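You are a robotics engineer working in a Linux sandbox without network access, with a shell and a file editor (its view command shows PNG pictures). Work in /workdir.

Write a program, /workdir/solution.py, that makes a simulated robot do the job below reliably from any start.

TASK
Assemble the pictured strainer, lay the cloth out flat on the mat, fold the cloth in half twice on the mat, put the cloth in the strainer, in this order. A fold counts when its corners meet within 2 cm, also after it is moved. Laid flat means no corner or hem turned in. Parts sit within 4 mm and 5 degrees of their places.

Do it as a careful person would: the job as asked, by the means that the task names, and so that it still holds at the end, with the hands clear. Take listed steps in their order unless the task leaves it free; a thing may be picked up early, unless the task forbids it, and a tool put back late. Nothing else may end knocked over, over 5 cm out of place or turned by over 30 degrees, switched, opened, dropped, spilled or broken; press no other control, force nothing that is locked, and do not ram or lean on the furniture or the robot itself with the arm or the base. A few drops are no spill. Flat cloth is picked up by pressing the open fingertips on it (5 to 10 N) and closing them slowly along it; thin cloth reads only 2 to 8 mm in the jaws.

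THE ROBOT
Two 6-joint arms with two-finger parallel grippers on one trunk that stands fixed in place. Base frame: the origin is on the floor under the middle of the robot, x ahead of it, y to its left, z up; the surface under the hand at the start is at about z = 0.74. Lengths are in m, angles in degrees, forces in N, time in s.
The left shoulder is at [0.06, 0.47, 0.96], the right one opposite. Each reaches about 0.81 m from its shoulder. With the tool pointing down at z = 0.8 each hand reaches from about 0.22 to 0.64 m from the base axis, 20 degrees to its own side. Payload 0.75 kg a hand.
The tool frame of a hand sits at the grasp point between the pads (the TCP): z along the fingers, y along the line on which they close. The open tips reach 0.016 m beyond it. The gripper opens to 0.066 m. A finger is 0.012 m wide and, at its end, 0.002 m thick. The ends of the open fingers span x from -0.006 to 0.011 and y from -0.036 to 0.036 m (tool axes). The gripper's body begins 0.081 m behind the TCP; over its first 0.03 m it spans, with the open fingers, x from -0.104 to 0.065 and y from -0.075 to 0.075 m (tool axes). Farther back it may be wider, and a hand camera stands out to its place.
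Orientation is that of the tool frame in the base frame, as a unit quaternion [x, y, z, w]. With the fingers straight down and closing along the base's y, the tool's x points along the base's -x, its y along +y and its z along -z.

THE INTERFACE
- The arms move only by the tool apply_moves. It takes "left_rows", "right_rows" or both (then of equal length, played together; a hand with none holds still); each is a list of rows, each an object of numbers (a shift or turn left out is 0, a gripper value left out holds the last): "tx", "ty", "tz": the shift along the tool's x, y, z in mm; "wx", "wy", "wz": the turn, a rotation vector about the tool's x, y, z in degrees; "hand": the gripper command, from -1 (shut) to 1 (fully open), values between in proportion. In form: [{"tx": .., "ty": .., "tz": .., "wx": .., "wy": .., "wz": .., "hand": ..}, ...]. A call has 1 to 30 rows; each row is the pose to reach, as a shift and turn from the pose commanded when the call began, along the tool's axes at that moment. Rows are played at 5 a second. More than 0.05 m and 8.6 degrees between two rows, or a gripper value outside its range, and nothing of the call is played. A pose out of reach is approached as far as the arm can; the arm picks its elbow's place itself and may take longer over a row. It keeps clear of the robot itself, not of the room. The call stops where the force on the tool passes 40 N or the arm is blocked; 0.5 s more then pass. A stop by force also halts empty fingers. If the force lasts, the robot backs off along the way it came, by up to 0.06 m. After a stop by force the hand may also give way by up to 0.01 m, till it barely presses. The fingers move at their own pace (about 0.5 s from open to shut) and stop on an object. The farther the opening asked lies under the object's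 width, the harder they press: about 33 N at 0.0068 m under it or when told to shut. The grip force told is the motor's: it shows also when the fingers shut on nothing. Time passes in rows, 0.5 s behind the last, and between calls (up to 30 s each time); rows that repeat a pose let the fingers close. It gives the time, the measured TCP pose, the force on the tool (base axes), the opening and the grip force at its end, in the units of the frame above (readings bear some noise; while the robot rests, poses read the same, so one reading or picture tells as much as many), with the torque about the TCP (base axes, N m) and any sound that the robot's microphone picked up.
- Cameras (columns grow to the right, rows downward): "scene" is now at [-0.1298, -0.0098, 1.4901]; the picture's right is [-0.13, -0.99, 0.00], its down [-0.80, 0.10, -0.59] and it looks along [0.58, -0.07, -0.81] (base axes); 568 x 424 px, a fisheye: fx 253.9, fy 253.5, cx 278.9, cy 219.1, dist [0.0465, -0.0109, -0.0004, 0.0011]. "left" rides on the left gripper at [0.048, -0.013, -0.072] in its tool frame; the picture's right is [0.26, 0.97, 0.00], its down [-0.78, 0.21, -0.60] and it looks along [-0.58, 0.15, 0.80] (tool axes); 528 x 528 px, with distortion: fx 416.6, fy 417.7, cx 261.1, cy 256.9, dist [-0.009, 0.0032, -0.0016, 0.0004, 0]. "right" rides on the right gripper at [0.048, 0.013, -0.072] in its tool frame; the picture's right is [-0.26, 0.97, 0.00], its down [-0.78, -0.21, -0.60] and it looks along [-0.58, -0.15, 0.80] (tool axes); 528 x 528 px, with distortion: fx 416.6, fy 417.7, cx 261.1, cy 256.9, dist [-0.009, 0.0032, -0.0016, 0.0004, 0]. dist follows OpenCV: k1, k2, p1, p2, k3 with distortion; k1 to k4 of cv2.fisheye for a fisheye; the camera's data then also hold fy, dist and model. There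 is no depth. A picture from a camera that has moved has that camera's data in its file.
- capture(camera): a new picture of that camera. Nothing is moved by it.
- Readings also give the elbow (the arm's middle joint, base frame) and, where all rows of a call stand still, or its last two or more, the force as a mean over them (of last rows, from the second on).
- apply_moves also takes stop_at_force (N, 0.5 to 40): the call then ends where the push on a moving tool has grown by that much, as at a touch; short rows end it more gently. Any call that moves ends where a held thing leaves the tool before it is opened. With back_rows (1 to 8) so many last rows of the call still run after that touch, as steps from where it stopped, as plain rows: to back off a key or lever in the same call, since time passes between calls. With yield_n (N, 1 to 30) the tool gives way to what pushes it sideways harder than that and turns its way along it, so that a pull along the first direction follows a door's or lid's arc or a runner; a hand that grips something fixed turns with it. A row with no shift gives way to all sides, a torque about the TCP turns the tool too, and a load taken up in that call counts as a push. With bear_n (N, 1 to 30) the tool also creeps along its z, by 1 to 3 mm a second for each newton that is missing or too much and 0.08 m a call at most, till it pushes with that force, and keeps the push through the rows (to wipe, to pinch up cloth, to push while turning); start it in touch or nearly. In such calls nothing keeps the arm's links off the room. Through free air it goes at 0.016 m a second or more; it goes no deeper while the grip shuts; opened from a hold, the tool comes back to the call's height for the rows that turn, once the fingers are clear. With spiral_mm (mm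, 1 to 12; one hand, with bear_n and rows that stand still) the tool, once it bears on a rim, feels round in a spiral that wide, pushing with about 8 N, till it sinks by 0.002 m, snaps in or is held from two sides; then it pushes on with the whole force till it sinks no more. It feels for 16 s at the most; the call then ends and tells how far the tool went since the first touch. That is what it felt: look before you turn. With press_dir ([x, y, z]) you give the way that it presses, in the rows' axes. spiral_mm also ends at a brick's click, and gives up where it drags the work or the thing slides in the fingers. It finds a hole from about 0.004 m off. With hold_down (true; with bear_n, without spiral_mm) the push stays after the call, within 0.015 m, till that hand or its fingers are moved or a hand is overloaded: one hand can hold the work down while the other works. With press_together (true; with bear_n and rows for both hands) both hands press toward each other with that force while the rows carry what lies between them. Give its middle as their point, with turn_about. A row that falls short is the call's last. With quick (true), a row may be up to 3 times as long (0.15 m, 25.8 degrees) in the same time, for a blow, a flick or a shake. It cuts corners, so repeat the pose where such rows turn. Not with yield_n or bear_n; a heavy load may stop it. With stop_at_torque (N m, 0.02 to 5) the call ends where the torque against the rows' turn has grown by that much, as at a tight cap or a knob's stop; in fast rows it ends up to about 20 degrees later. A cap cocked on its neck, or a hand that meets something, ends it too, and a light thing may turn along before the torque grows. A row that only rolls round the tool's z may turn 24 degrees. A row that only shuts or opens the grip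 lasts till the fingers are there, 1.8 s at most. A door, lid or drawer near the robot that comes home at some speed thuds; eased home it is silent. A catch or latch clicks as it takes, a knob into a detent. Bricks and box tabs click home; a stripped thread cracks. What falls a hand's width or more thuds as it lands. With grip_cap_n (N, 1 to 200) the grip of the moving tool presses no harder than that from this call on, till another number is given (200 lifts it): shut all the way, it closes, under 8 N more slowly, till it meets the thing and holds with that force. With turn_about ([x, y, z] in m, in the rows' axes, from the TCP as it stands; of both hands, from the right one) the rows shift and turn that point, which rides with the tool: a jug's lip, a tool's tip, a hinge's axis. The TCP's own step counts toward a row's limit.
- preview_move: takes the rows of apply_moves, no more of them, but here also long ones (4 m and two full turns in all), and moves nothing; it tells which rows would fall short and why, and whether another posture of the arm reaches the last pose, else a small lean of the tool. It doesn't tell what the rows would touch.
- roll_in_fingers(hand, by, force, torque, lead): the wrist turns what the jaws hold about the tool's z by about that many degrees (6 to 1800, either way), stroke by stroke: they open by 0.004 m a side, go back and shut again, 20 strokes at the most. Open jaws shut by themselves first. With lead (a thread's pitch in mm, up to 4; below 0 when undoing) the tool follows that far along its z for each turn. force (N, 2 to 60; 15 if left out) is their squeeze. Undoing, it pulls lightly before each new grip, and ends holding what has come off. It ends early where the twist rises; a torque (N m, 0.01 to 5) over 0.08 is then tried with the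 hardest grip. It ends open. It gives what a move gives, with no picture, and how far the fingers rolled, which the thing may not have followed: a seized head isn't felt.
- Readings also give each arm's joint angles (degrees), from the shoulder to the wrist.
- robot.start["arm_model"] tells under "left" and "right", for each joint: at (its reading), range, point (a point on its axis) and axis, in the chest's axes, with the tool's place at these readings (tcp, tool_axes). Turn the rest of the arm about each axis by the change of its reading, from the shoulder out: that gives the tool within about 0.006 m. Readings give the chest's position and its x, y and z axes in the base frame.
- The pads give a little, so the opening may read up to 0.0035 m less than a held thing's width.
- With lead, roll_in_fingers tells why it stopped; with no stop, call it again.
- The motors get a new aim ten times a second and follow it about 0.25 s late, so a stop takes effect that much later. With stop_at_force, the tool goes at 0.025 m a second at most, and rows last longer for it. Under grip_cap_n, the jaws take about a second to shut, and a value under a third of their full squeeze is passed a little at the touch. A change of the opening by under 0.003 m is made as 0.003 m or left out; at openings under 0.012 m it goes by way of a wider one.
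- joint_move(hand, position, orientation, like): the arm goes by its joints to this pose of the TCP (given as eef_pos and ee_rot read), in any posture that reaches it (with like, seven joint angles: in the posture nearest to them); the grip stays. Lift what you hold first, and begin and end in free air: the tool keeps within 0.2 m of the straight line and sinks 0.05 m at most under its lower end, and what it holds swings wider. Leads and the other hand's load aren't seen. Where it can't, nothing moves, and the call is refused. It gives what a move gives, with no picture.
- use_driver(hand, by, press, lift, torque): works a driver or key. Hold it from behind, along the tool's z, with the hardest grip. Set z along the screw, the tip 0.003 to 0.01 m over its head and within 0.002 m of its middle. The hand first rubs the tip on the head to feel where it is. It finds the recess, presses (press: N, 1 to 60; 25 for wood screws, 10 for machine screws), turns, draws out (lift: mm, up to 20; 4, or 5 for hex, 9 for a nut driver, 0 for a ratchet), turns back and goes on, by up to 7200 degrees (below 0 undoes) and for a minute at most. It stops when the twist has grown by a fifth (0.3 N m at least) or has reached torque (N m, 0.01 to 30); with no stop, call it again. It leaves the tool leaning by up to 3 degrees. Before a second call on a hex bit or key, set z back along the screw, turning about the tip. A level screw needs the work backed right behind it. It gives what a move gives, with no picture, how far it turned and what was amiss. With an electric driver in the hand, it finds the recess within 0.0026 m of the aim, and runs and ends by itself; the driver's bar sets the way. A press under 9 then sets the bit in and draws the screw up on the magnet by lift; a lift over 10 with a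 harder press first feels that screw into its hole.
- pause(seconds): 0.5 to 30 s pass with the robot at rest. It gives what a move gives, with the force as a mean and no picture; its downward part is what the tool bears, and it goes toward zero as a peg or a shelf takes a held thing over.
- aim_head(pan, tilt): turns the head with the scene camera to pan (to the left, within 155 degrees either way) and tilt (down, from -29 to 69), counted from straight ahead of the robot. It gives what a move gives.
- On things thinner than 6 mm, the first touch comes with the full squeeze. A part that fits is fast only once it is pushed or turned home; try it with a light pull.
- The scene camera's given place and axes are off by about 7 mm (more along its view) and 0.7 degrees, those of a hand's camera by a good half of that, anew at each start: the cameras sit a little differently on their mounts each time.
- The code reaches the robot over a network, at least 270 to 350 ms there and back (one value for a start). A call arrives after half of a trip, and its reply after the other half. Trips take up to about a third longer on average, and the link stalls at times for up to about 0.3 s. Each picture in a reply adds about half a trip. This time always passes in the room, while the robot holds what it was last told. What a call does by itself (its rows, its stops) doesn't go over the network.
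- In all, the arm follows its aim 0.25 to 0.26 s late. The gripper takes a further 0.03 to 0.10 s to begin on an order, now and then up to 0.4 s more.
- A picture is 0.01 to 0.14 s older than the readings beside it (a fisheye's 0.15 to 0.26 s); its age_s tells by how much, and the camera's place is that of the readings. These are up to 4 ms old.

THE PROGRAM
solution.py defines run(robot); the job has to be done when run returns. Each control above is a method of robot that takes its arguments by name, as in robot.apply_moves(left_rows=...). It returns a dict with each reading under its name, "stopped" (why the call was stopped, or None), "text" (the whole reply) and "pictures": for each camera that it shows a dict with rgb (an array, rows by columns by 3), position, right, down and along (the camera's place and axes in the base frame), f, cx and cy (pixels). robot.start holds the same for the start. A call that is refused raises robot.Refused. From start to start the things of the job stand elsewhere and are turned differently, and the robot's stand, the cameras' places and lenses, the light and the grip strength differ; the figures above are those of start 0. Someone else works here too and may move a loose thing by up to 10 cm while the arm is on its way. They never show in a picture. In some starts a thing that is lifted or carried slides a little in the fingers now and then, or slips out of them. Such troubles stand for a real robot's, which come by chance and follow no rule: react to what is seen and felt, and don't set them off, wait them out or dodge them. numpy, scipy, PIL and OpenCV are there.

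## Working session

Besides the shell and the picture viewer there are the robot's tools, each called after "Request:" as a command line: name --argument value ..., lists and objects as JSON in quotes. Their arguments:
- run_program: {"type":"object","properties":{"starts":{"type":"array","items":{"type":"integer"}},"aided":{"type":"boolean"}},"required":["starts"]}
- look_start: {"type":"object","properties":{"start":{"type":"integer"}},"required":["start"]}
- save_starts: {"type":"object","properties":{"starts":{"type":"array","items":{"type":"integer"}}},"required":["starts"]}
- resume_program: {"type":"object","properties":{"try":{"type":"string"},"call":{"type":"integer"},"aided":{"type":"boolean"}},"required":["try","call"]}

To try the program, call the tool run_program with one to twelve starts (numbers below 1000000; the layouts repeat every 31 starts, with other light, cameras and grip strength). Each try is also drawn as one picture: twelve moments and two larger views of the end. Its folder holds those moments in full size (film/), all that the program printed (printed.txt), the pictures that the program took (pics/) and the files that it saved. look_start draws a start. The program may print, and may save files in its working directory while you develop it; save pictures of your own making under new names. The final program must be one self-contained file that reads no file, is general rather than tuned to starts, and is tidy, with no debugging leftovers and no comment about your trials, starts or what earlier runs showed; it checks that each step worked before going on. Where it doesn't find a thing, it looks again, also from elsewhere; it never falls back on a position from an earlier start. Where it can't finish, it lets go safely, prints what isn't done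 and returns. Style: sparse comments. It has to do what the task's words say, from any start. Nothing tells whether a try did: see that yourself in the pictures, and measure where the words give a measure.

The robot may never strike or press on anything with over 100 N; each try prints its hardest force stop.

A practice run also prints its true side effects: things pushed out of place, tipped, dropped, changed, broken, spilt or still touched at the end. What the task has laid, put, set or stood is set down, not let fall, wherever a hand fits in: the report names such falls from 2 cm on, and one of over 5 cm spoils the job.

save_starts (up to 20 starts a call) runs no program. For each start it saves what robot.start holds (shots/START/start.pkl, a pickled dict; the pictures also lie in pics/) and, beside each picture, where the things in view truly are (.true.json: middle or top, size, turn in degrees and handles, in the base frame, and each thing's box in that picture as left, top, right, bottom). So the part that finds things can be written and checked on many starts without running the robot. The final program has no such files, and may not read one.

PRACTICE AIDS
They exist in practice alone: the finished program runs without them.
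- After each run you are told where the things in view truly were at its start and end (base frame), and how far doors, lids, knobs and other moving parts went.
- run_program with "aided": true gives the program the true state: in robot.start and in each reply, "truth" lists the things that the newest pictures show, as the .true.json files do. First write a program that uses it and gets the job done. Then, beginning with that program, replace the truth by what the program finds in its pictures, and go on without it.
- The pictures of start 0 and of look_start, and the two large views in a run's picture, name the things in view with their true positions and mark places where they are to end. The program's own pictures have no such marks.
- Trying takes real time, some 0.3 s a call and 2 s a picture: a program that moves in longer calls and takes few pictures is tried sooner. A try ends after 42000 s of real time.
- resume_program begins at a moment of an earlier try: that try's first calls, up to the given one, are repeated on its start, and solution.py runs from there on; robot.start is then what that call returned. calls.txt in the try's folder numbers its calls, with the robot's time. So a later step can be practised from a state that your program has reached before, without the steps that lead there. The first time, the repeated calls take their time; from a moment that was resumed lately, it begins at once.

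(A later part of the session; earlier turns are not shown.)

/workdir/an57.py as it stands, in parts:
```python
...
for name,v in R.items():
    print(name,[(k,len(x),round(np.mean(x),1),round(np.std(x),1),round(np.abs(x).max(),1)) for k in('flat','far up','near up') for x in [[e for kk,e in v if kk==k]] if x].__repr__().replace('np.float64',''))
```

```bash
cd /workdir && cat exp/edge.py | head -120; cat dry3.py; cat dry2.py | head -80
```

```text
def zlog(work, tag):
    """Held pair, free pair (top minus bottom), held minus free, and the corner hand from both."""
    if not truth('cloth'):
        return
    c = true_corners(work.mat); DBG['corners'] = c
    (hb, ht), (fb, ft), arm = DBG['zed']
    i = lambda v: mm(v).round().astype(int).tolist()
    held, free = (c[hb] + c[ht]) / 2, (c[fb] + c[ft]) / 2
    dbg('Z', tag, 'held', i(c[ht] - c[hb]), 'free', i(c[ft] - c[fb]), 'h-f', i(held - free), 'h-tip', i(held - tips(arm.tool())),
        'f', i(free - [0, 0, MAT_TOP]), 'z', i(c[[fb, ft, ht, hb], 2][:3] - MAT_TOP) + i(c[[hb], 2] - MAT_TOP), 'most', int(1000 * norm(c[:, None] - c[None]).max()), dbg_widths(work))


def fold_once(self, sight):
    rig, V = self.rig, VARIANT
    quad = sight.rectangle()[0]
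    ends = (quad[0] + quad[3]) / 2, (quad[1] + quad[2]) / 2
    along = unit(ends[0] - ends[1])
    pinches = {arm: Pinch(end - along * arm.side * 0.025, heading(along) + 90, 0.04) for arm, end in zip(rig.arms, ends)}
    half = norm(ends[0] - ends[1]) / 2 - 0.025
    crease = max(-0.07, self.middle[1] - 0.075)
    self.folded = at([self.edge - V['overhang'] + SIDE / 2, crease + SIDE / 4], MAT_TOP)
    first, last = min(crease + 0.12, 0.07), crease + PLEAT
    x = 0.025 - V['overhang']
    marks = [(90, 0.062, 0, 0.16), (90, -0.038, 0, 0.145), (90, -0.038, 0, 0.085)] + [
        [(75, -0.011, 0, 0.085), (55, 0.009, 0.15, 0.07), (35, 0.014, 0.4, 0.05), (15, x + 0.007, 0.7, 0.03), (3, x, 0.9, 0.02), (3, x, 1, 0.013)],
        [(90, 0.054, 0, 0.085), (75, 0.094, 0, 0.05), (50, 0.094, 0.2, 0.03), (25, 0.054, 0.55, 0.022), (7, x + 0.007, 0.9, 0.018), (3, x, 1, 0.013)]][V['turn']]
    path = [np.array([self.edge + x, first + (last - first) * share, TABLE + z]) + toward(way) * half for way, x, share, z in marks]
    swings = wrap(90 - heading(along)) + np.array(marks)[:, 0] - 90
    return self.fold(self.hang_job(pinches, path, toward(-90), swings), 'sweep')


ATTITUDES = np.array(list(itertools.product(range(10, 61, 5), range(-20, 41, 5), range(-30, 31, 10))), float)


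def sideways(arm, point, roll, lean, pitch, skew=0):
    """The pose of a hand that reaches in from its side, with the fingers above each other, rolled over away from the robot."""
    R = spin(-arm.side * skew) @ tool_down(0, lean, -90 * arm.side) @ turn(-UP * arm.side * np.radians(roll)) @ turn([0, np.radians(pitch), 0])
    return pose(point - R[:, 2] * TIP, R)


def side_route(self, arm, points, rolls, leans, pitch, joints):
    poses, before = [], np.array([leans[0], pitch, 0])
    for point, roll, lean in zip(points, rolls, leans):
        costs = np.abs(ATTITUDES - [lean, pitch, 0]).sum(1) + ((ATTITUDES - before) ** 2).sum(1) / 25
        for before in ATTITUDES[np.argsort(costs)[:500]]:
            T = sideways(arm, point, roll, *before)
            q = arm.reach(T, margin=2) if self.crowding(T) < 0.7 else None
            if q is not None and q[4] > 0.3 and np.abs(q - joints).max() < 1.3:
                break
        else:
            dbg('no side pose', arm.name, point, roll)
            raise Failed('the hands do not reach across the cloth')
        dbg('side', arm.name, point, int(roll), before, np.degrees(q).round()) if os.environ.get('LEGS') else None
        poses, joints = poses + [T], q
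    return poses


def clamp_job(self, arm, rim):
    """Poses and openings that bring the lower finger down beside the table, under the cloth's rim (a y) and up to the other finger."""
    V = VARIANT
    bite, depth, lean = V['bite'], V['depth'], V['lean']
    marks = (-0.02, 0.15, 0.066), (-0.02, 0.02, 0.066), (-0.012, -depth, 0.066), (0.85 * bite, -depth, 0.066), (0.78 * bite, -0.75 * depth, 0.058), \
        (0.72 * bite, -0.5 * depth, 0.046), (0.8 * bite, -0.25 * depth, 0.032), (0.92 * bite, 0, 0.016), (bite, 0.005, 0.0)
    for pitch in range(10, 36, 5):
        poses = []
        for inward, z, opening in marks:
            x = self.edge - 0.01 + (min(z, 0) if poses[2:] else -depth) * np.tan(np.radians(pitch)) / np.cos(np.radians(lean))
            lower = np.array([x, rim - arm.side * inward, TABLE + z])
            poses.append(sideways(arm, lower + opening / 2 * np.array([0, -arm.side * np.cos(np.radians(lean)), np.sin(np.radians(lean))]), 0, lean, pitch))
        if all(arm.reach(T, margin=2) is not None for T in poses):
            dbg('clamp', arm.name, pitch, tips(poses[-1]), 'low', round(min(apply(T, HAND_CORNERS[16:])[:, 2].min() for T in poses) - TABLE, 4))
            return poses, [mark[2] for mark in marks], pitch
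    raise Failed('the hands do not reach the table\'s edge')


def clamp(self, arm, poses, openings):
    rig = self.rig
    rig.follow({arm: poses[1:3]}, 0.015)
    rig.settle([arm], 0.002, 1, 2)
    rig.follow({arm: poses[3:4]}, 0.008)
    rig.settle([arm], 0.002, 1, 2)
    dbg('under', arm.name, mm(difference(arm.tool(), poses[3])), last_force(arm)); zlog(self, 'under'); rig.look(arm)
    paths = rig.lines({arm: poses[4:]}, 0.05)
    rig.play(paths, {arm: openings[4:]})
    rig.holding.append(arm)
    rig.settle([arm], 0.002, 1, 1)
    dbg('clamped', arm.name, mm(difference(arm.tool(), poses[-1])), last_force(arm)); zlog(self, 'clamped'); rig.look(arm)
    return self.has_cloth()


def fold_again(self, sight):
    rig, V = self.rig, VARIANT
    quad = sight.quad()
    hem, crease, far_crease, far_hem = quad
    sides = {rig.left: (hem, far_hem), rig.right: (crease, far_crease)}
    if truth('cloth'):
        c = true_corners(self.mat)
        DBG['zed'] = [sorted(dbg_ids(self, p, 2), key=lambda i: c[i, 2]) for p in (hem, far_hem)] + [rig.left]
        DBG['pairs'] = []
        dbg('seen off', mm(c[DBG['zed'][0]] - hem).round().tolist(), mm(c[DBG['zed'][1]] - far_hem).round().tolist(), 'quad', mm(quad)[:, :2].round().tolist())
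    zlog(self, 'before')
    if not self.edge - 0.05 < hem[0] < self.edge - 0.006:
        raise Failed('the strip does not overhang')
    jobs, routes, ends = {}, {}, {}
    for arm, (near, far) in sides.items():
        along = unit(far - near)
        jobs[arm] = poses, _, pitch = self.clamp_job(arm, (near + along * (self.edge - near[0]))[1])
        first = tips(poses[-1])
        last = at(first + along * (2 * (far - first) @ along - V['length'] + V['bias']), MAT_TOP + V['high'])
        if V['fold'] == 'roll':
            s = np.array([0.08, 0.18, 0.3, 0.42, 0.54, 0.66, 0.78, 0.9, 1])
            points = first + (last - first) * s[:, None] + np.sin(np.pi * s)[:, None] * [0, -arm.side * 0.006, V['apex']]
            rolls, leans = 180 * (s + 0.08 * np.sin(2 * np.pi * s)), V['lean'] + 5 * s + 0 * np.sin(np.pi * s)
        else:
            x = self.middle[0] - MAT_HALF + 0.02
            marks = [(0.24, 0.05, 15), (0.25, 0.12, 35), (0.24, 0.22, 45), (0.185, 0.30, 45), (0.185, 0.215, 45), (0.29, 0.205, 45), (0.4, 0.15, 45), (x + 0.215, 0.095, 45),
                     (x + 0.14, 0.105, 40), (x + 0.08, 0.07, 25), (x + 0.035, 0.04, 10), (x + first[0] - far[0] + V['length'] + V['bias'], 0.004 + V['high'], 0)]
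            points = np.array([(a, first[1] - arm.side * roll / 15000, TABLE + z) for a, z, roll in marks])
"""dry3.py [steps]: plans every cloth step kinematically on made-up outlines, for each place of the mat"""
import sys,os,pickle,time,numpy as np,cv2,replay,traceback
os.environ['DBGLOG']='/tmp/dbg.txt'
m=replay.module(); rows=[0]; worst={}
def play(rig,paths,widths=None,forces=None,**o):
    for i in range(len(next(iter(paths.values())))):
        for arm,p in paths.items():
            worst['jump']=max(worst.get('jump',0),np.abs(p[i]-arm.goal).max()); arm.goal=arm.q=arm.aim=p[i]; arm.width=0.0035
        g=m.arm_gap({a:a.q for a in rig.arms}); worst['gap']=min(worst.get('gap',1),g)
        if g<0.003: worst[traceback.extract_stack()[-3].name+str(traceback.extract_stack()[-3].lineno)]=g
    rows[0]+=len(p); return True
def sync(rig,arm,q): arm.goal=arm.q=arm.aim=q; arm.lost=False
def stretch(w,width):
    w.through(w.line(m.at([0.45,w.place[1]+.015],1.01),TAUT[0])); return TAUT[0]
TAUT=[0.33]; m.Laundry.stretch=stretch; m.DBG['draw']=None
m.Rig.play=play; m.Rig.sync=sync; m.Rig.rest=lambda *a:None; m.Rig.settle=lambda *a:True; m.Rig.look=lambda rig,arm=None:None; m.last_force=lambda a:0
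Real=m.Sight
def made(poly):
    s=Real.__new__(Real); poly=np.array(poly,float); s.plan=plan=m.Plan(m.at(poly.mean(0),m.MAT_TOP+0.001),0.3,0.3,0.001)
    mask=np.zeros(plan.shape,np.uint8); cv2.fillPoly(mask,[np.int32(np.round(plan.cell(poly)[:,::-1]))],1); s.mask=mask>0
    s.outline=plan.place(cv2.findContours(mask,0,1)[0][0][:,0,::-1]); s.points=plan.points[s.mask]; s.maps=[]
    s.area=s.mask.sum()*1e-6/m.SIDE**2; s.found=s.whole=True; s.middle=s.points.mean(0); s.shading=lambda p:0.02; s.unlike_corner=lambda *a:0.5; s.seen=np.ones(plan.shape,np.uint8); return s
def setup(my):
    st=pickle.load(open('state/6.pkl','rb'))[1]; rig=m.Rig.__new__(m.Rig); rig.stopped=None; rig.holding=[]; rig.robot=type('R',(),dict(Refused=KeyError))
    rig.left,rig.right=rig.arms=m.Arm.__new__(m.Arm),m.Arm.__new__(m.Arm)
    for arm,name in zip(rig.arms,('left','right')):
        arm.lens=(np.array([417.,417.]),np.array([261.,257.])); arm.__dict__.update(st['arms'][name])
    d=np.array([0,my-st['mat'][1,3],0]); return m.Laundry(rig,m.shifted(st['mat'],d),m.shifted(st['sieve'],d))
def rect(c,hx,hy,a=0): return [(c+m.spin(a)@[x,y,0])[:2] for x,y in ((-hx,hy),(-hx,-hy),(hx,-hy),(hx,hy))]
"""dry2.py RUN:CALL SIGHT: runs solution.py kinematically from a stored calibration, every look giving that logged sight"""
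import sys,os,pickle,numpy as np,replay,sv
m=sv.m; run,call=sys.argv[1].split(':'); mat,get,S=sv.load(run); ks=[int(a) for a in sys.argv[2:]]
start,calls,notes=pickle.load(open(f'runs/{run}/log.pkl','rb'))
t=[float(l.split()[1]) for l in open(f'runs/{run}/calls.txt') if l.split()[0]==call][0]
reply=[c[2] for c in calls if not isinstance(c[2],str) and 'left_width' in c[2] and c[2]['time_s']<=t+0.05][-1]
class Robot:
    class Refused(Exception): pass
    start=dict(time_s=t)
    def pause(s,**k): return reply
    def preview_move(s,**k): return dict(text="",pictures={})
rows=[0]
def play(rig,paths,widths=None,forces=None,**o):
    for arm,p in paths.items(): arm.goal=arm.q=arm.aim=p[-1]; arm.width=0.002
    rows[0]+=len(p); return True
def sync(rig,arm,q): arm.goal=arm.q=arm.aim=q; arm.lost=False
first=[True]; rest=m.Rig.rest
def rest2(rig,s):
    if first.pop() if first else False: rest(rig,s)
m.Rig.play=play; m.Rig.sync=sync; m.Rig.rest=rest2; m.Rig.settle=lambda *a:True; m.Rig.look=lambda rig,arm=None:None; m.last_force=lambda a:0
Sight=m.Sight
def fake(views,centre,*a,**k):
    i=ks.pop(0) if len(ks)>1 else ks[0]; return Sight([get(j) for j in S[i][1]],centre,*a,**k)
m.Sight=fake; m.run(Robot()); print('rows',rows)
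```

```bash
cd /workdir && sed -n 120,220p exp/edge.py; for r in 028 029 030 031 032 033; do f=$(ls -d runs/${r}_start* | head -1); echo $r $(grep -c "self.edge " $f/solution.py) $(grep -c "def clamp_job" $f/solution.py); done
```

```text
            points = np.array([(a, first[1] - arm.side * roll / 15000, TABLE + z) for a, z, roll in marks])
            rolls, leans = np.array(marks)[:, 2], np.full(len(marks), 45)
        off = toward(90 if arm is rig.left else 0 if V['fold'] == 'roll' else 180)
        away = points[-1] + [off * (V['bite'] + y) + UP * z for y, z in ((-0.004, -0.003), (0.006, -0.002), (0.008, 0.03), (0.01, 0.07), (0.01, 0.11))]
        rolls, leans = np.r_[rolls, rolls[-1] * np.array([1, 1, 0.9, 0.8, 0.7])], np.r_[leans, 45, 45, 45, 40, 35]
        routes[arm] = self.side_route(arm, np.r_[points, away], rolls, leans, pitch, arm.reach(poses[-1], margin=0))
    rig.go({arm: shifted(job[0][0], [0, arm.side * 0.015, 0]) for arm, job in jobs.items()})
    if not all(self.clamp(arm, *jobs[arm][:2]) for arm in rig.arms[::-1]):
        return False
    rig.look()
    cuts = (0, 2, 4, 7, 9) if V['fold'] == 'roll' else (0, 4, 8, 10, 12)
    for a, b in zip(cuts, cuts[1:]):
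        rig.follow(part(routes, a, b), 0.014 if V['fold'] == 'roll' else 0.018)
        zlog(self, f'leg{b}'); rig.look() if b < cuts[-1] else None; rig.look(rig.left) if b in (4, 7, 10) else None
        if not self.has_cloth():
            return False
    rig.settle(rig.arms, 0.002, 1, 2)
    zlog(self, 'laid'); rig.look(rig.left)
    rig.holding = []
    paths = rig.lines(part(routes, -5, -4), 0.004)
    rig.play(paths, {arm: np.linspace(0, 0.022, len(path) + 1)[1:] for arm, path in paths.items()})
    zlog(self, 'opened')
    rig.follow(part(routes, -4), 0.014)
    zlog(self, 'released')
    return True


def stow(self, sight, place, corner):
    rig, V = self.rig, VARIANT
    quad, way = sight.quad(), toward(V['way'])
    outward = unit(quad[corner] - quad.mean(0))
    tip = quad.mean(0) + outward * ((sight.outline - quad.mean(0)) @ outward).max()
    style = V['stow']
    if style == 'pleat':
        pinch, inset, options = Pinch(tip - outward * 0.052, heading(outward), 0.066, press=10), 0.085, dict(opening=0.06)
    else:
        inset = V['inset']
        pinch, options = Pinch(tip - outward * inset, heading(outward) + 90, 0.066, press=8), dict(opening=0.05)
    first, *path = landing(place + way * (0.095 - inset) + UP * 0.011, way, 0.19 - inset)
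    dbg('stow', place, style, inset)
    cost, pinches, poses, routes, turns, way = self.hang_job({rig.right: pinch}, [first + UP * 0.025] + path, way, wrap(heading(way) - heading(outward)))
    if cost == np.inf:
        raise Failed('no plan')
    zlog(self, 'S before')
    if not self.pinch(pinches, poses, least=0.002, tries=2):
        return False
    zlog(self, 'S gathered'); rig.look(rig.right)
    if not (self.carry(part(routes, 0, 2), step=0.018) and self.carry(part(routes, 2, 5), part(turns, 2, 5), step=0.018)):
        return False
    rig.rest(0.5)
    zlog(self, 'S hung'); rig.look()
    if not self.carry(part(routes, 5), step=0.018):
        return False
    zlog(self, 'S laid')
    self.release(**options)
    zlog(self, 'S released')
    return True


for f in (fold_once, fold_again, side_route, clamp_job, clamp, stow):
    setattr(Laundry, f.__name__, f)
VARIANT.update(overhang=0.032, turn=0, bite=0.018, depth=0.03, lean=40, length=0.272, bias=0.0, high=0.022, apex=0.098, fold='roll', stow='across', inset=0.025)
028 0 0
029 0 0
030 6 1
031 6 1
032 3 1
033 3 1
```

```bash
cd /workdir && for f in runs/031_start*; do echo == $f; grep -E "Z |TROUBLE|FAILED|STOPPED|VARIANT|under|clamp " $f/dbg.txt | cut -c1-190 | head -16; done | head -150
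```

```text
== runs/031_start1
[14 24s p1] VARIANT 1 0 {'hem': 0, 'hem_release': 'low', 'near': 1, 'margin': 0.002, 'two_opening': 0.044, 'hem_opening': 0.04, 'touch': 0.005, 'two_release': 'sweep', 'bias': 0.0, 'stow': '
[45 102s p6] STOPPED stopped in row 4 (right hand): the held thing left the tool; the commanded pose is now the measured one
[201 474s p27] Z before held [-10, 1, 5] free [-2, 7, 9] h-f [-254, 0, -33] h-tip [-42, 94, -322] f [485, 160, 6] z [1, 10, -25, -30] most 261 [65.5, 65.9]
[201 474s p27] clamp left 10 [0.2295 0.1471 0.745 ] low 0.0071
[201 474s p27] clamp right 15 [0.2295 0.0457 0.745 ] low 0.0035
[205 484s p27] STOPPED stopped in row 1 (right hand): the force on the tool passed its limit at 43 N (the readings are from after the stop); the commanded pose is now the measured one
[207 487s p27] STOPPED stopped in row 1 (right hand): the force on the tool passed its limit at 40 N (the readings are from after the stop); the commanded pose is now the measured one
[207 487s p27] under right [-10.4   5.5  14.5   0.9   1.2   0.4] [-0.1, 0.7, 1.0]
[207 487s p27] Z under held [-10, 1, 5] free [-2, 7, 9] h-f [-254, 0, -33] h-tip [9, -16, -197] f [485, 160, 6] z [1, 10, -25, -30] most 261 [65.5, 65.9]
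[209 490s p28] Z clamped held [-10, 1, 5] free [-2, 7, 9] h-f [-254, 0, -33] h-tip [9, -16, -197] f [485, 160, 6] z [1, 10, -25, -30] most 261 [65.5, 0.0]
[216 499s p31] VARIANT 1 1 {'hem': 0, 'hem_release': 'low', 'near': 1, 'margin': 0.002, 'two_opening': 0.044, 'hem_opening': 0.04, 'touch': 0.005, 'two_release': 'sweep', 'bias': 0.0, 'stow'
== runs/031_start10
[14 23s p1] VARIANT 10 0 {'hem': 0, 'hem_release': 'low', 'near': 1, 'margin': 0.002, 'two_opening': 0.044, 'hem_opening': 0.04, 'touch': 0.005, 'two_release': 'sweep', 'bias': 0.0, 'stow': 
[134 280s p18] Z before held [-7, 4, 23] free [5, 2, 11] h-f [-263, -2, -29] h-tip [5, -46, -374] f [478, 66, 6] z [1, 12, -11, -34] most 269 [66.1, 66.1]
[134 280s p18] clamp left 10 [0.2258 0.0503 0.745 ] low 0.0071
[134 280s p18] clamp right 10 [ 0.2258 -0.0518  0.745 ] low 0.0071
[136 289s p18] STOPPED stopped in row 13 (right hand): the force on the tool passed its limit at 44 N (the readings are from after the stop) (hand on the robot's body); the commanded pose is
[137 291s p18] STOPPED stopped in row 4 (right hand): the force on the tool passed its limit at 40 N (the readings are from after the stop); the commanded pose is now the measured one
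[137 291s p18] under right [ -2.1 -10.4  16.    1.    1.6  -1.1] [0.2, 0.9, 1.0]
[137 291s p18] Z under held [-7, 4, 23] free [5, 2, 11] h-f [-263, -2, -29] h-tip [-3, -13, -191] f [478, 66, 6] z [1, 12, -11, -34] most 269 [66.1, 65.8]
[140 294s p19] Z clamped held [-7, 3, 21] free [5, 1, 11] h-f [-260, 2, -30] h-tip [0, -9, -192] f [478, 66, 6] z [1, 12, -13, -34] most 267 [66.1, 0.0]
[151 308s p24] VARIANT 10 1 {'hem': 0, 'hem_release': 'low', 'near': 1, 'margin': 0.002, 'two_opening': 0.044, 'hem_opening': 0.04, 'touch': 0.005, 'two_release': 'sweep', 'bias': 0.0, 'stow
== runs/031_start11
[14 22s p1] VARIANT 11 0 {'hem': 0, 'hem_release': 'low', 'near': 1, 'margin': 0.002, 'two_opening': 0.044, 'hem_opening': 0.04, 'touch': 0.005, 'two_release': 'sweep', 'bias': 0.0, 'stow': 
[202 457s p27] Z before held [2, -9, 2] free [-4, 3, 3] h-f [-265, -5, -24] h-tip [-25, 5, -301] f [478, 117, 2] z [1, 4, -21, -23] most 269 [65.9, 65.5]
[202 457s p27] TROUBLE the strip does not overhang
[205 460s p29] VARIANT 11 1 {'hem': 0, 'hem_release': 'low', 'near': 1, 'margin': 0.002, 'two_opening': 0.044, 'hem_opening': 0.04, 'touch': 0.005, 'two_release': 'sweep', 'bias': 0.0, 'stow
== runs/031_start3
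[11 18s p1] STOPPED stopped in row 3 (left hand): the force on the tool passed its limit at 51 N (the readings are from after the stop); the commanded pose is now the measured one
[17 22s p4] VARIANT 3 0 {'hem': 0, 'hem_release': 'low', 'near': 1, 'margin': 0.002, 'two_opening': 0.044, 'hem_opening': 0.04, 'touch': 0.005, 'two_release': 'sweep', 'bias': 0.0, 'stow': '
[44 109s p9] STOPPED stopped in row 27 (left hand): the force on the tool passed its limit at 40 N (the readings are from after the stop); the commanded pose is now the measured one
[57 135s p13] STOPPED stopped in row 5 (left hand): the force on the tool passed its limit at 40 N (the readings are from after the stop); the commanded pose is now the measured one
== runs/031_start4
[14 23s p1] VARIANT 4 0 {'hem': 0, 'hem_release': 'low', 'near': 1, 'margin': 0.002, 'two_opening': 0.044, 'hem_opening': 0.04, 'touch': 0.005, 'two_release': 'sweep', 'bias': 0.0, 'stow': '
[217 492s p26] Z before held [2, 13, 30] free [17, -26, 2] h-f [-255, 8, -26] h-tip [13, -43, -372] f [474, 91, 2] z [1, 3, -9, -39] most 268 [65.9, 65.9]
[217 492s p26] clamp left 20 [0.2225 0.0836 0.745 ] low -0.0006
[217 492s p26] clamp right 10 [ 0.2225 -0.0156  0.745 ] low 0.0071
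[220 501s p26] STOPPED stopped in row 1 (right hand): the force on the tool passed its limit at 50 N (the readings are from after the stop) (hand on the robot's body); the commanded pose is 
[222 503s p26] STOPPED stopped in row 1 (right hand): the force on the tool passed its limit at 47 N (the readings are from after the stop) (hand on the robot's body); the commanded pose is 
[222 503s p26] under right [-4.1  3.3 17.1  1.7  1.5 -0.6] [0.2, -0.5, 1.3]
[222 503s p26] Z under held [4, 13, 29] free [17, -26, 2] h-f [-256, 9, -26] h-tip [9, -9, -192] f [474, 91, 2] z [1, 3, -9, -38] most 270 [65.9, 65.9]
[225 507s p27] Z clamped held [-4, 10, 33] free [17, -26, 2] h-f [-256, 6, -26] h-tip [10, -13, -192] f [474, 91, 2] z [1, 3, -7, -40] most 267 [65.9, 1.7]
[227 511s p28] STOPPED stopped in row 13 (left hand): the force on the tool passed its limit at 44 N (the readings are from after the stop); the commanded pose is now the measured one
[228 513s p28] STOPPED stopped in row 5 (left hand): the force on the tool passed its limit at 40 N (the readings are from after the stop); the commanded pose is now the measured one
[228 513s p28] under left [-1.3 16.5 18.4 -0.4  2.1  1.3] [0.0, -0.4, 0.6]
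[228 513s p28] Z under held [-3, 10, 33] free [17, -26, 2] h-f [-256, 6, -26] h-tip [12, 20, -29] f [474, 91, 2] z [1, 3, -7, -40] most 267 [65.8, 1.7]
[231 516s p29] Z clamped held [14, -2, 46] free [17, -26, 2] h-f [-248, 1, -18] h-tip [4, 7, -18] f [474, 91, 2] z [1, 3, 7, -39] most 267 [1.5, 1.7]
[234 519s p31] Z leg2 held [53, 33, 87] free [17, -26, 1] h-f [-225, -14, 16] h-tip [-20, -4, -43] f [474, 91, 2] z [1, 2, 61, -26] most 262 [1.4, 1.4]
[236 522s p32] Z leg4 held [74, 88, 109] free [17, -26, 0] h-f [-179, -41, 50] h-tip [-36, -31, -56] f [474, 91, 1] z [1, 1, 106, -3] most 235 [1.4, 1.3]
== runs/031_start5
[30 43s p3] VARIANT 5 0 {'hem': 0, 'hem_release': 'low', 'near': 1, 'margin': 0.002, 'two_opening': 0.044, 'hem_opening': 0.04, 'touch': 0.005, 'two_release': 'sweep', 'bias': 0.0, 'stow': '
[78 153s p9] STOPPED stopped in row 4 (right hand): the held thing left the tool; the commanded pose is now the measured one
== runs/031_start6
[16 26s p1] VARIANT 6 0 {'hem': 0, 'hem_release': 'low', 'near': 1, 'margin': 0.002, 'two_opening': 0.044, 'hem_opening': 0.04, 'touch': 0.005, 'two_release': 'sweep', 'bias': 0.0, 'stow': '
[131 288s p16] Z before held [-7, 2, 24] free [5, -7, 16] h-f [-262, -4, -30] h-tip [14, -71, -258] f [483, 67, 9] z [1, 17, -9, -33] most 269 [66.0, 65.9]
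[131 288s p16] clamp left 10 [0.233  0.0492 0.745 ] low 0.0071
[131 288s p16] clamp right 15 [ 0.233  -0.0519  0.745 ] low 0.0035
[133 297s p16] STOPPED stopped in row 13 (right hand): the force on the tool passed its limit at 40 N (the readings are from after the stop); the commanded pose is now the measured one
[134 299s p16] STOPPED stopped in row 4 (right hand): the force on the tool passed its limit at 41 N (the readings are from after the stop); the commanded pose is now the measured one
[134 299s p16] under right [-5.7 -2.1 14.9  0.6  1.6 -0.4] [0.6, 0.1, 3.1]
[134 299s p16] Z under held [-8, 2, 24] free [5, -7, 16] h-f [-262, -4, -30] h-tip [-4, -14, -187] f [483, 67, 9] z [1, 17, -9, -33] most 269 [66.0, 65.5]
[136 302s p17] Z clamped held [-7, 1, 23] free [5, -7, 16] h-f [-262, -5, -30] h-tip [-4, -16, -188] f [483, 67, 9] z [1, 17, -10, -33] most 269 [66.0, 0.0]
[147 316s p22] VARIANT 6 1 {'hem': 0, 'hem_release': 'low', 'near': 1, 'margin': 0.002, 'two_opening': 0.044, 'hem_opening': 0.04, 'touch': 0.005, 'two_release': 'sweep', 'bias': 0.0, 'stow'
== runs/031_start7
[19 28s p1] VARIANT 7 0 {'hem': 0, 'hem_release': 'low', 'near': 1, 'margin': 0.002, 'two_opening': 0.044, 'hem_opening': 0.04, 'touch': 0.005, 'two_release': 'sweep', 'bias': 0.0, 'stow': '
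[171 357s p31] Z before held [11, -5, 0] free [-5, 4, 6] h-f [-248, -8, -37] h-tip [15, -45, -372] f [472, 74, 4] z [1, 7, -33, -33] most 258 [65.5, 65.6]
[171 357s p31] clamp left 25 [0.2229 0.0512 0.745 ] low -0.0051
[171 357s p31] clamp right 10 [ 0.2229 -0.0471  0.745 ] low 0.0071
[173 366s p31] STOPPED stopped in row 13 (right hand): the force on the tool passed its limit at 43 N (the readings are from after the stop) (hand on the robot's body); the commanded pose is
[174 368s p31] STOPPED stopped in row 4 (right hand): the force on the tool passed its limit at 40 N (the readings are from after the stop) (hand on the robot's body); the commanded pose is 
[174 368s p31] under right [-2.3 -9.9 15.6  1.   1.7 -0.8] [-0.8, -1.4, 3.9]
[174 368s p31] Z under held [11, -5, 0] free [-5, 4, 6] h-f [-248, -8, -37] h-tip [20, -13, -202] f [472, 74, 4] z [1, 7, -33, -33] most 258 [65.5, 65.4]
[177 371s p32] Z clamped held [11, -4, 2] free [-5, 4, 6] h-f [-242, -9, -42] h-tip [22, -15, -207] f [468, 73, 4] z [1, 7, -37, -39] most 253 [65.5, 0.0]
[185 382s p35] VARIANT 7 1 {'hem': 0, 'hem_release': 'low', 'near': 1, 'margin': 0.002, 'two_opening': 0.044, 'hem_opening': 0.04, 'touch': 0.005, 'two_release': 'sweep', 'bias': 0.0, 'stow'
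== runs/031_start8
[14 24s p1] VARIANT 8 0 {'hem': 0, 'hem_release': 'low', 'near': 1, 'margin': 0.002, 'two_opening': 0.044, 'hem_opening': 0.04, 'touch': 0.005, 'two_release': 'sweep', 'bias': 0.0, 'stow': '
[125 271s p20] Z before held [-21, 2, 16] free [3, 3, 2] h-f [-260, 4, -25] h-tip [15, -73, -264] f [482, 56, 2] z [1, 3, -15, -31] most 272 [65.9, 65.9]
[125 271s p20] clamp left 10 [0.2228 0.0454 0.745 ] low 0.0071
[125 271s p20] clamp right 35 [ 0.2228 -0.0564  0.745 ] low -0.0153
[127 278s p20] STOPPED right hand out of reach, approached as far as the arm can: row 7 (row 7: the arm would meet the robot's body; short by 0.004 m and 0.0 degrees)
[128 279s p20] STOPPED right hand out of reach, approached as far as the arm can: row 1 (row 1: the arm would meet the robot's body; short by 0.007 m and 0.0 degrees)
[128 279s p20] under right [  0.  -39.5  83.8  -0.1   0.1  -0.1] [-1.2, -1.5, 1.1]
[128 279s p20] Z under held [-21, 2, 16] free [3, 3, 2] h-f [-260, 4, -25] h-tip [7, -13, -189] f [482, 56, 2] z [1, 3, -15, -31] most 272 [65.9, 65.9]
[129 279s p21] FAILED operands could not be broadcast together with remapped shapes [original->remapped]: (5,)  and requested shape (6,) Traceback (most recent call last):
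== runs/031_start9
[14 23s p1] VARIANT 9 0 {'hem': 0, 'hem_release': 'low', 'near': 1, 'margin': 0.002, 'two_opening': 0.044, 'hem_opening': 0.04, 'touch': 0.005, 'two_release': 'sweep', 'bias': 0.0, 'stow': '
[149 330s p26] Z before held [-5, 4, 11] free [2, 1, 2] h-f [-269, 6, -26] h-tip [0, -35, -376] f [495, 55, 8] z [7, 9, -13, -24] most 273 [66.0, 65.7]
[149 330s p26] clamp left 10 [0.2335 0.0456 0.745 ] low 0.0071
[149 330s p26] clamp right 10 [ 0.2335 -0.0569  0.745 ] low 0.0071
[151 339s p26] STOPPED stopped in row 13 (right hand): the force on the tool passed its limit at 40 N (the readings are from after the stop) (hand on the robot's body); the commanded pose is
[152 341s p26] STOPPED stopped in row 4 (right hand): the force on the tool passed its limit at 41 N (the readings are from after the stop) (hand on the robot's body); the commanded pose is 
[152 341s p26] under right [ -1.6 -13.3  14.3   0.6   1.5  -1.5] [-0.3, -0.3, 1.5]
[152 341s p26] Z under held [-5, 4, 11] free [2, 1, 2] h-f [-269, 6, -26] h-tip [1, -11, -187] f [495, 55, 8] z [7, 9, -13, -24] most 273 [66.0, 65.4]
[155 344s p27] Z clamped held [-5, 4, 11] free [2, 1, 2] h-f [-269, 6, -26] h-tip [1, -11, -187] f [495, 55, 8] z [7, 9, -13, -24] most 273 [66.0, 0.0]
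[165 356s p32] VARIANT 9 1 {'hem': 0, 'hem_release': 'low', 'near': 1, 'margin': 0.002, 'two_opening': 0.044, 'hem_opening': 0.04, 'touch': 0.005, 'two_release': 'sweep', 'bias': 0.0, 'stow'
```

```bash
cd /workdir && for s in 7 15 0 4 13; do echo == $s; grep -E "creep|Z under|Z clamped|clamp |STOPPED" runs/037_start$s/dbg.txt | awk '/ clamp /{on=1} on' | sed -E 's/\[\[?-?[0-9.]+, -?[0-9.]+, -?[0-9.]+\], //g; s/np.float64//g' | cut -c1-150 | awk '/creep/{sub(/.*creep /,""); gsub(/[\[\]() ]/,""); printf "%s | ", $0; next} {print ""; printf "%s", $0}' | cut -c1-330; echo; done
```

```text
== 7

[393 718s p73] clamp left 55 0 [0.2677 0.0484 0.7546]
[393 718s p73] clamp right 55 5 [ 0.2675 -0.0423  0.7546]6.5,5.9 | 3.9,4.7 | 2.2,2.6 | 0.9,3.3 | 2.5,1.8 | 0.9,1.9 | 0.8,1.6 | 2.5,2.1 | 6.8,5.8 | 8.7,7.5 | 10.4,10.3 | 10.9,12.4 | 10.0,11.2 | 9.2,8.3 | 
[410 743s p73] Z under held [-12, -5, 26] free [-11, 16, 20] h-f [-263, -13, 1] h [-18, 3] z [1, 21, 25, -1] most 275 [66.0, 66.0]
[412 746s p74] Z clamped held [0, -1, 25] free [-11, 16, 20] h-f [-262, -21, -1] h [-17, -5] z [1, 21, 22, -3] most 268 [2.2, 1.7]
[434 786s p79] clamp left 55 0 [0.2677 0.0448 0.7546]
[434 786s p79] clamp right 55 5 [ 0.2675 -0.0453  0.7546]6.6,7.0 | 4.5,4.7 | 2.3,3.1 | 2.6,1.9 | 3.1,0.9 | 2.0,2.0 | 1.8,1.8 | 0.3,1.9 | 6.6,4.3 | 8.2,8.2 | 11.7,10.4 | 10.8,11.9 | 9.8,11.6 | 8.1,9.1 | 
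[451 811s p79] Z under held [-2, -2, 18] free [-11, 17, 20] h-f [-263, -14, 12] h [-18, -2] z [1, 21, 32, 14] most 270 [66.0, 66.0]
[453 814s p80] Z clamped held [2, -4, 4] free [-11, 17, 20] h-f [-254, -18, 11] h [-9, -6] z [1, 21, 24, 20] most 260 [0.0, 2.6]
[459 824s p83] clamp left 55 0 [0.2677 0.0383 0.7546]
[459 824s p83] clamp right 55 5 [ 0.2675 -0.0499  0.7546]5.3,7.5 | 4.5,4.4 | 2.7,3.2 | 3.1,1.8 | 3.1,1.1 | 1.9,1.4 | 1.4,0.9 | 1.2,2.0 | 6.1,5.5 | 8.4,8.1 | 10.6,11.1 | 12.4,12.0 | 9.8,9.6 | 9.5,8.9 | 
[476 850s p83] Z under held [-4, -10, 19] free [-12, 16, 20] h-f [-261, -21, 9] h [-17, -5] z [1, 21, 29, 10] most 271 [65.7, 66.0]
[478 853s p84] Z clamped held [4, -3, 3] free [-12, 16, 20] h-f [-253, -28, 11] h [-9, -12] z [1, 21, 23, 20] most 262 [0.0, 2.8]
[484 864s p87] clamp left 55 0 [0.2677 0.0397 0.7546]
[484 864s p87] clamp right 55 5 [ 0.2675 -0.0513  0.7546]6.6,5.0 | 5.4,5.1 | 2.6,3.2 | 3.3,2.1 | 1.4,1.0 | 1.7,1.0 | 1.8,1.8 | 1.4,1.0 | 4.7,6.2 | 8.4,7.8 | 10.7,11.3 | 11.6,11.2 | 11.1,10.1 | 9.2,8.5 | 
[502 890s p87] Z under held [-3, -10, 18] free [-12, 16, 20] h-f [-262, -23, 8] h [-18, -7] z [1, 21, 28, 10] most 271 [66.0, 65.8]
[504 893s p88] Z clamped held [2, -4, 4] free [-12, 16, 20] h-f [-256, -31, 10] h [-12, -14] z [1, 21, 23, 19] most 264 [2.1, 2.7]
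[551 982s p97] clamp right 55 5 [ 0.2675 -0.0571  0.7546]6.6 | 4.5 | 2.9 | 2.6 | 1.5 | 1.5 | 2.4 | 2.2 | 4.8 | 8.1 | 11.0 | 12.3 | 9.7 | 8.7 | 
[567 1005s p97] Z under held [-5, -4, -6] free [-2, 8, 15] h-f [-4, 11, 10] h [-36, 13] z [-2, 13, 13, 19] most 27 [65.9, 66.0]
[569 1008s p98] Z clamped held [-5, -5, -5] free [2, 6, 16] h-f [-3, 12, 11] h [-36, 12] z [-3, 13, 14, 19] most 27 [65.9, 1.8]
[576 1020s p101] clamp right 55 5 [ 0.2675 -0.0386  0.7546]7.0 | 4.1 | 2.5 | 2.3 | 0.6 | 1.1 | 2.5 | 2.7 | 6.2 | 8.7 | 10.5 | 10.2 | 10.2 | 8.8 | 
[592 1043s p101] Z under held [-5, -4, -5] free [1, 5, 12] h-f [-3, 12, 8] h [-40, 34] z [0, 12, 12, 17] most 23 [65.9, 66.0]
[594 1046s p102] Z clamped held [-9, -2, -12] free [2, 6, 8] h-f [0, 9, 11] h [-34, 28] z [5, 13, 14, 26] most 25 [65.9, 3.2]

== 15

[341 657s p66] clamp left 55 0 [0.2776 0.0815 0.7546]
[341 657s p66] clamp right 55 0 [ 0.2775 -0.004   0.7546]7.5,6.1 | 4.6,5.3 | 3.4,3.6 | 2.3,2.4 | 1.7,1.7 | 1.8,1.9 | 2.2,2.1 | 2.4,1.5 | 5.9,6.4 | 7.9,7.1 | 10.3,10.2 | 11.4,12.6 | 9.4,9.4 | 10.1,8.5 | 
[358 684s p66] Z under held [5, 18, 30] free [-8, 0, 14] h-f [-267, -2, 7] h [-15, 6] z [1, 15, 30, 0] most 273 [65.7, 65.7]
[360 686s p67] Z clamped held [9, 39, 15] free [-8, 0, 14] h-f [-264, -13, 2] h [-14, -4] z [1, 15, 17, 2] most 273 [2.3, 0.0]
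[381 726s p72] clamp left 55 0 [0.2776 0.084  0.7546]
[381 726s p72] clamp right 55 0 [ 0.2775 -0.0027  0.7546]6.1,6.6 | 4.8,5.3 | 3.4,3.6 | 1.7,3.1 | 2.4,1.7 | 0.9,1.7 | 1.3,1.8 | 1.5,2.3 | 6.0,4.2 | 8.3,8.5 | 10.9,10.7 | 11.1,12.8 | 9.2,10.2 | 10.5,8.8 | 
[398 752s p72] Z under held [6, 12, 31] free [-7, 1, 13] h-f [-264, 9, 8] h [-17, 6] z [2, 15, 32, 1] most 271 [66.1, 65.7]
[400 755s p73] Z clamped held [8, 32, 25] free [-7, 1, 13] h-f [-266, 0, 1] h [-18, -3] z [2, 15, 22, -3] most 273 [2.3, 0.0]
[406 766s p76] clamp left 55 0 [0.2776 0.0858 0.7546]
[406 766s p76] clamp right 55 0 [ 0.2775 -0.0045  0.7546]7.0,6.6 | 4.9,4.8 | 2.9,3.5 | 2.6,2.6 | 1.5,0.4 | 0.7,1.6 | 0.4,2.2 | 1.2,1.8 | 7.2,5.7 | 8.0,7.7 | 10.6,10.8 | 11.0,12.5 | 10.4,11.3 | 10.0,8.6 | 
[423 793s p76] Z under held [7, 19, 25] free [-7, 1, 13] h-f [-265, 9, 4] h [-17, 7] z [2, 15, 25, 0] most 272 [66.1, 65.7]
[425 796s p77] Z clamped held [7, 31, 26] free [-7, 1, 13] h-f [-266, -2, 2] h [-19, -4] z [2, 15, 23, -3] most 273 [2.7, 0.0]
[431 807s p80] clamp left 55 0 [0.2776 0.0842 0.7546]
[431 807s p80] clamp right 55 0 [ 0.2775 -0.0064  0.7546]6.1,6.6 | 4.4,4.5 | 3.2,3.1 | 3.1,3.2 | 1.6,1.4 | 1.4,1.9 | 2.2,1.6 | 1.9,1.8 | 5.9,4.8 | 8.0,8.5 | 10.4,10.5 | 11.0,12.6 | 10.6,11.6 | 9.9,9.2 | 
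[448 834s p80] Z under held [5, 15, 27] free [-7, 1, 13] h-f [-265, 6, 6] h [-17, 4] z [2, 15, 28, 1] most 271 [66.1, 65.7]
[450 837s p81] Z clamped held [5, 24, 27] free [-7, 1, 13] h-f [-266, -5, 2] h [-19, -8] z [2, 15, 24, -3] most 272 [2.7, 0.0]
[456 848s p84] clamp left 55 0 [0.2776 0.0792 0.7546]
[456 848s p84] clamp right 55 0 [ 0.2775 -0.0077  0.7546]6.2,7.6 | 5.3,4.2 | 3.2,2.6 | 1.9,2.3 | 1.3,1.1 | 0.9,1.0 | 1.8,2.3 | 1.7,0.8 | 6.3,4.1 | 8.8,8.7 | 11.0,11.5 | 11.1,12.4 | 8.2,9.3 | 10.8,9.1 | 
[473 874s p84] Z under held [8, 17, 24] free [-7, 1, 13] h-f [-264, 5, 12] h [-17, 3] z [2, 15, 32, 8] most 272 [66.1, 66.1]
[475 877s p85] Z clamped held [3, 8, 31] free [-7, 1, 14] h-f [-261, 5, 16] h [-13, 2] z [1, 15, 39, 8] most 266 [2.3, 2.3]
[518 961s p94] clamp right 55 0 [ 0.2775 -0.0006  0.7546]6.6 | 4.9 | 3.1 | 1.8 | 2.2 | 1.6 | 1.8 | 0.8 | 5.1 | 8.7 | 9.9 | 12.0 | 10.1 | 7.9 | 
[535 989s p94] Z under held [92, 35, -20] free [2, 10, 9] h-f [58, 31, -7] h [22, 25] z [17, 26, 5, 25] most 118 [65.7, 66.1]
[537 992s p95] Z clamped held [87, 38, -20] free [3, 12, 12] h-f [57, 33, -8] h [26, 23] z [17, 29, 5, 25] most 117 [65.7, 3.4]

== 0

[423 826s p76] clamp left 55 0 [0.276  0.0487 0.7546]
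[423 826s p76] clamp right 55 0 [ 0.2762 -0.0417  0.7546]7.3,7.7 | 4.9,4.3 | 2.7,3.7 | 3.1,3.0 | 1.8,1.7 | 1.8,0.8 | 0.8,2.4 | 0.7,1.4 | 6.7,4.7 | 9.0,8.4 | 10.5,10.7 | 11.6,12.7 | 11.1,10.5 | 8.7,8.0 | 
[439 850s p76] Z under held [1, -12, 34] free [-5, 10, 11] h-f [-268, -19, 9] h [-17, 4] z [9, 20, 40, 6] most 272 [65.8, 65.8]
[441 853s p77] Z clamped held [11, -11, 9] free [-5, 10, 11] h-f [-262, -20, 3] h [-11, 2] z [9, 20, 22, 13] most 270 [2.1, 3.4]

== 4

[384 723s p68] clamp left 55 0 [0.2676 0.1159 0.7546]
[384 723s p68] clamp right 50 0 [0.2671 0.0221 0.7545]6.2,7.6 | 5.2,5.0 | 3.8,4.0 | 2.2,2.2 | 1.2,1.0 | 1.7,1.7 | 2.2,2.2 | 1.0,2.5 | 6.7,4.1 | 7.4,7.3 | 11.4,11.5 | 9.3,12.2 | 8.7,10.9 | 11.0,8.4 | 
[402 750s p68] Z under held [1, -1, 6] free [-3, 3, 8] h-f [-268, -31, 15] h [-11, -28] z [8, 16, 30, 24] most 272 [65.9, 65.7]
[404 752s p69] Z clamped held [4, -2, 5] free [-3, 3, 8] h-f [-261, -41, 14] h [-5, -38] z [8, 16, 29, 24] most 267 [2.2, 2.7]
[457 847s p82] clamp right 55 5 [0.2672 0.0459 0.7546]6.3 | 5.0 | 3.6 | 2.9 | 0.6 | 1.0 | 1.5 | 2.7 | 3.4 | 8.6 | 12.7 | 10.6 | 10.7 | 6.8 | 
[474 873s p82] Z under held [-1, -2, -3] free [-2, 2, 3] h-f [2, -1, 3] h [-36, 5] z [5, 8, 8, 11] most 6 [65.7, 65.9]
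[476 876s p83] Z clamped held [-2, -1, 0] free [-2, 3, 4] h-f [5, 0, 6] h [-27, -2] z [9, 13, 17, 17] most 9 [65.7, 3.6]

== 13

[530 974s p98] clamp left 55 0 [0.2724 0.1257 0.7546]
[530 974s p98] clamp right 55 0 [0.2726 0.0311 0.7546]6.2,5.9 | 5.2,6.1 | 3.7,3.2 | 3.7,2.6 | 1.9,2.2 | 1.8,2.6 | 1.9,0.8 | 2.5,2.6 | 6.2,4.2 | 9.2,6.7 | 10.7,9.9 | 11.1,13.6 | 10.8,11.3 | 9.9,9.1 | 
[547 1000s p98] Z under held [4, -23, 18] free [2, 0, 14] h-f [-270, -22, 5] h [-20, -27] z [1, 15, 22, 4] most 273 [65.5, 65.5]
[549 1002s p99] Z clamped held [6, -26, 18] free [1, 0, 14] h-f [-265, -19, 8] h [-16, -23] z [1, 15, 25, 7] most 269 [2.5, 2.8]
[597 1092s p110] clamp right 55 0 [0.2726 0.0477 0.7546]7.0 | 5.7 | 3.1 | 2.4 | 3.2 | 3.2 | 1.1 | 0.6 | 3.7 | 6.5 | 12.7 | 13.4 | 9.5 | 7.2 | 
[615 1121s p110] Z under held [-6, -2, -7] free [-6, 2, 12] h-f [0, 9, 9] h [-33, 0] z [5, 17, 17, 24] most 21 [66.1, 65.8]
[617 1124s p111] Z clamped held [-3, -3, -3] free [-3, -3, 3] h-f [-1, 9, 8] h [-31, -5] z [12, 15, 20, 23] most 14 [66.1, 3.9]
```

```bash
cd /workdir && head -60 exp/zed.py; echo ......; head -50 exp/two.py
```

```text
def zlog(work, tag):
    """Held pair, free pair (top minus bottom), held minus free, and the corner hand from both."""
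    if not truth('cloth'):
        return
    c = true_corners(work.mat); DBG['corners'] = c
    (hb, ht), (fb, ft), arm = DBG['zed']
    i = lambda v: mm(v).round().astype(int).tolist()
    held, free = (c[hb] + c[ht]) / 2, (c[fb] + c[ft]) / 2
    dbg('Z', tag, 'held', i(c[ht] - c[hb]), 'free', i(c[ft] - c[fb]), 'h-f', i(held - free), 'h-tip', i(held - tips(arm.tool())), 'f-tip', i(free - tips(arm.tool())),
        'f', i(free - [0, 0, MAT_TOP]), 'most', int(1000 * norm(c[:, None] - c[None]).max()), dbg_widths(work))


def fold_again(self, sight):
    rig, V = self.rig, VARIANT
    quad = sight.rectangle()[0] if V['zcorners'] else sight.quad()
    hem, crease, last_hem, last_crease = quad[[1, 2, 0, 3] if self.side > 0 else [0, 3, 1, 2]]
    inward, across = unit(last_hem + last_crease - hem - crease), unit(crease - hem)
    near, far = rig.arms[::self.side]
    opening = V['zopen']
    depth = opening - V['zout']
    pinches = {arm: Pinch(spot + inward * (depth - opening / 2 * (not V['zslide'])), heading(inward), opening, slide=opening / 2 * V['zslide'], scoop=V['zscoop'], creep=0.004)
               for arm, spot in ((near, hem + across * 0.019), (far, crease - across * 0.021))}
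    length = norm(last_hem - hem) - depth
    free = np.array([self.middle[0] - MAT_HALF + 0.022, max(0.0, self.middle[1] - 0.085), MAT_TOP])
    self.folded = free + AWAY * SIDE / 4
    drag = self.over_edge(free + AWAY * (length - 0.004) + UP * 0.022, length, length - 0.045)
    rise = SIDE / 2 - depth
    place = free + AWAY * (depth + V['zbias'])
    arc = [free + AWAY * (SIDE / 2 + x) + UP * z for x, z in ((0.04, 0.065), (-0.005, rise + V['zapex']), (-0.045, 0.068))] + [place + UP * 0.025, place + UP * V['zlow']]
    path = drag + arc
    middle = np.mean([pinch.spot for pinch in pinches.values()], 0)
    swing = wrap(90 - heading(pinches[rig.left].spot - pinches[rig.right].spot))
    lifts = [middle + inward * 0.02 + UP * 0.04, *np.linspace(at(middle + inward * 0.06, 0.93), path[0], 4)]
    shares = np.array([0, 0, 1 / 3, 2 / 3] + [1] * len(path))
    routes = {arm: [p + spin(swing * s) @ (pinch.spot - middle) for p, s in zip(lifts + path[1:], shares)] for arm, pinch in pinches.items()}
    turns = dict.fromkeys(pinches, swing * shares)
    cost, poses = self.choose(pinches, routes, turns)
    dbg('zed', cost, length, [(arm.name, p.spot[:2]) for arm, p in pinches.items()])
    if poses is None:
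        raise Failed('no plan')
    if truth('cloth'):
        c = true_corners(self.mat)
        DBG['zed'] = [sorted(dbg_ids(self, p, 2), key=lambda i: c[i, 2]) for p in (hem, last_hem)] + [near]
        DBG['pairs'] = []
        dbg('seen off', mm(c[DBG['zed'][0]] - hem).round().tolist(), mm(c[DBG['zed'][1]] - last_hem).round().tolist())
    zlog(self, 'before')
    if not self.pinch(pinches, poses, tries=2):
        return False
    zlog(self, 'gathered'); rig.look(near)
    if not (self.carry(part(routes, 0, 2), step=0.02) and self.carry(part(routes, 2, 5), part(turns, 2, 5), step=0.02)):
        return False
    rig.rest(0.5)
    zlog(self, 'hung'); rig.look()
    if not self.carry(part(routes, 5, 9), step=0.018):
        return False
    zlog(self, 'dragged'); rig.look()
    if not self.carry(part(routes, 9, 11), step=0.012):
        return False
......


def probe(work, tag, arm):
    dbg_cloth(tag, work, DBG['pairs']); dbg(dbg_widths(work), [mm(tips(a.tool()) - [0, 0, MAT_TOP]) for a in work.rig.arms])
    work.rig.look(arm)


def fold_again(self, sight):
    rig, style = self.rig, VARIANT['two']
    quad = sight.quad()
    hem, crease = (quad[0] + quad[1]) / 2, (quad[2] + quad[3]) / 2
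    across = unit(crease - hem)
    far, near = rig.arms[::self.side]
    closing = heading(across) + 90
    self.folded = at([0.39, self.middle[1] + 0.02 if self.side > 0 else 0.0], MAT_TOP)
    pinches = {far: Pinch(crease - across * 0.017, closing, 0.06 if style == 'A' else 0.04),
               near: Pinch(hem + across * (0.009 if style == 'A' else 0.014), closing, 0.066, edge=1, gap=0.026, lean=42)}
    self.tilt[near] = 42
    try:
        hold = dict(A=(0.03, 0.033), B=(0.02, 0.053), D=(0.02, 0.02))[style]
        extra = hold[1] - hold[0]
        swing = wrap(90 - heading(pinches[rig.left].spot - pinches[rig.right].spot))
        path = self.over_edge(self.folded + AWAY * (SIDE / 4 - hold[0]) + UP * 0.009, SIDE / 2 - hold[0], 0.075)
        if style == 'D':
            cost, poses = self.choose(pinches)
        else:
            middle = np.mean([pinch.spot for pinch in pinches.values()], 0)
            lifts = [middle + UP * (0.025 + extra), *np.linspace(at(middle, path[0][2]), path[0], 4)]
            shares = np.array([0, 0, 1 / 3, 2 / 3] + [1] * len(path))
            routes = {arm: [p + spin(swing * s) @ (pinch.spot - middle) for p, s in zip(lifts + path[1:], shares)] for arm, pinch in pinches.items()}
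            routes[near] = [p - UP * extra for p in routes[near][:-1]] + [routes[near][-1] - AWAY * extra]
            turns = dict.fromkeys(pinches, swing * shares)
            cost, poses = self.choose(pinches, routes, turns)
        dbg('two', style, cost)
        if poses is None:
            raise Failed('no plan')
        DBG['pairs'] = dbg_pairs(self, (hem + crease) / 2, closing)
        dbg_cloth('before', self, DBG['pairs'])
        if not self.pinch(pinches, poses, tries=1):
            return False
        probe(self, 'pass1', near)
        push, risen = {near: -PRESS * UP}, 0

        def close(begin, end, rise):
            shares = np.linspace(0, 1, 4)[1:]
            T = far.tool(far.goal)
            low = shifted(poses[far], UP * rise)
            rig.play({near: [near.goal] * 3, far: [far.reach(nudged(T, difference(low, T) * s), far.goal, 0) for s in shares]},
                     {near: begin + (end - begin) * shares}, push)
```

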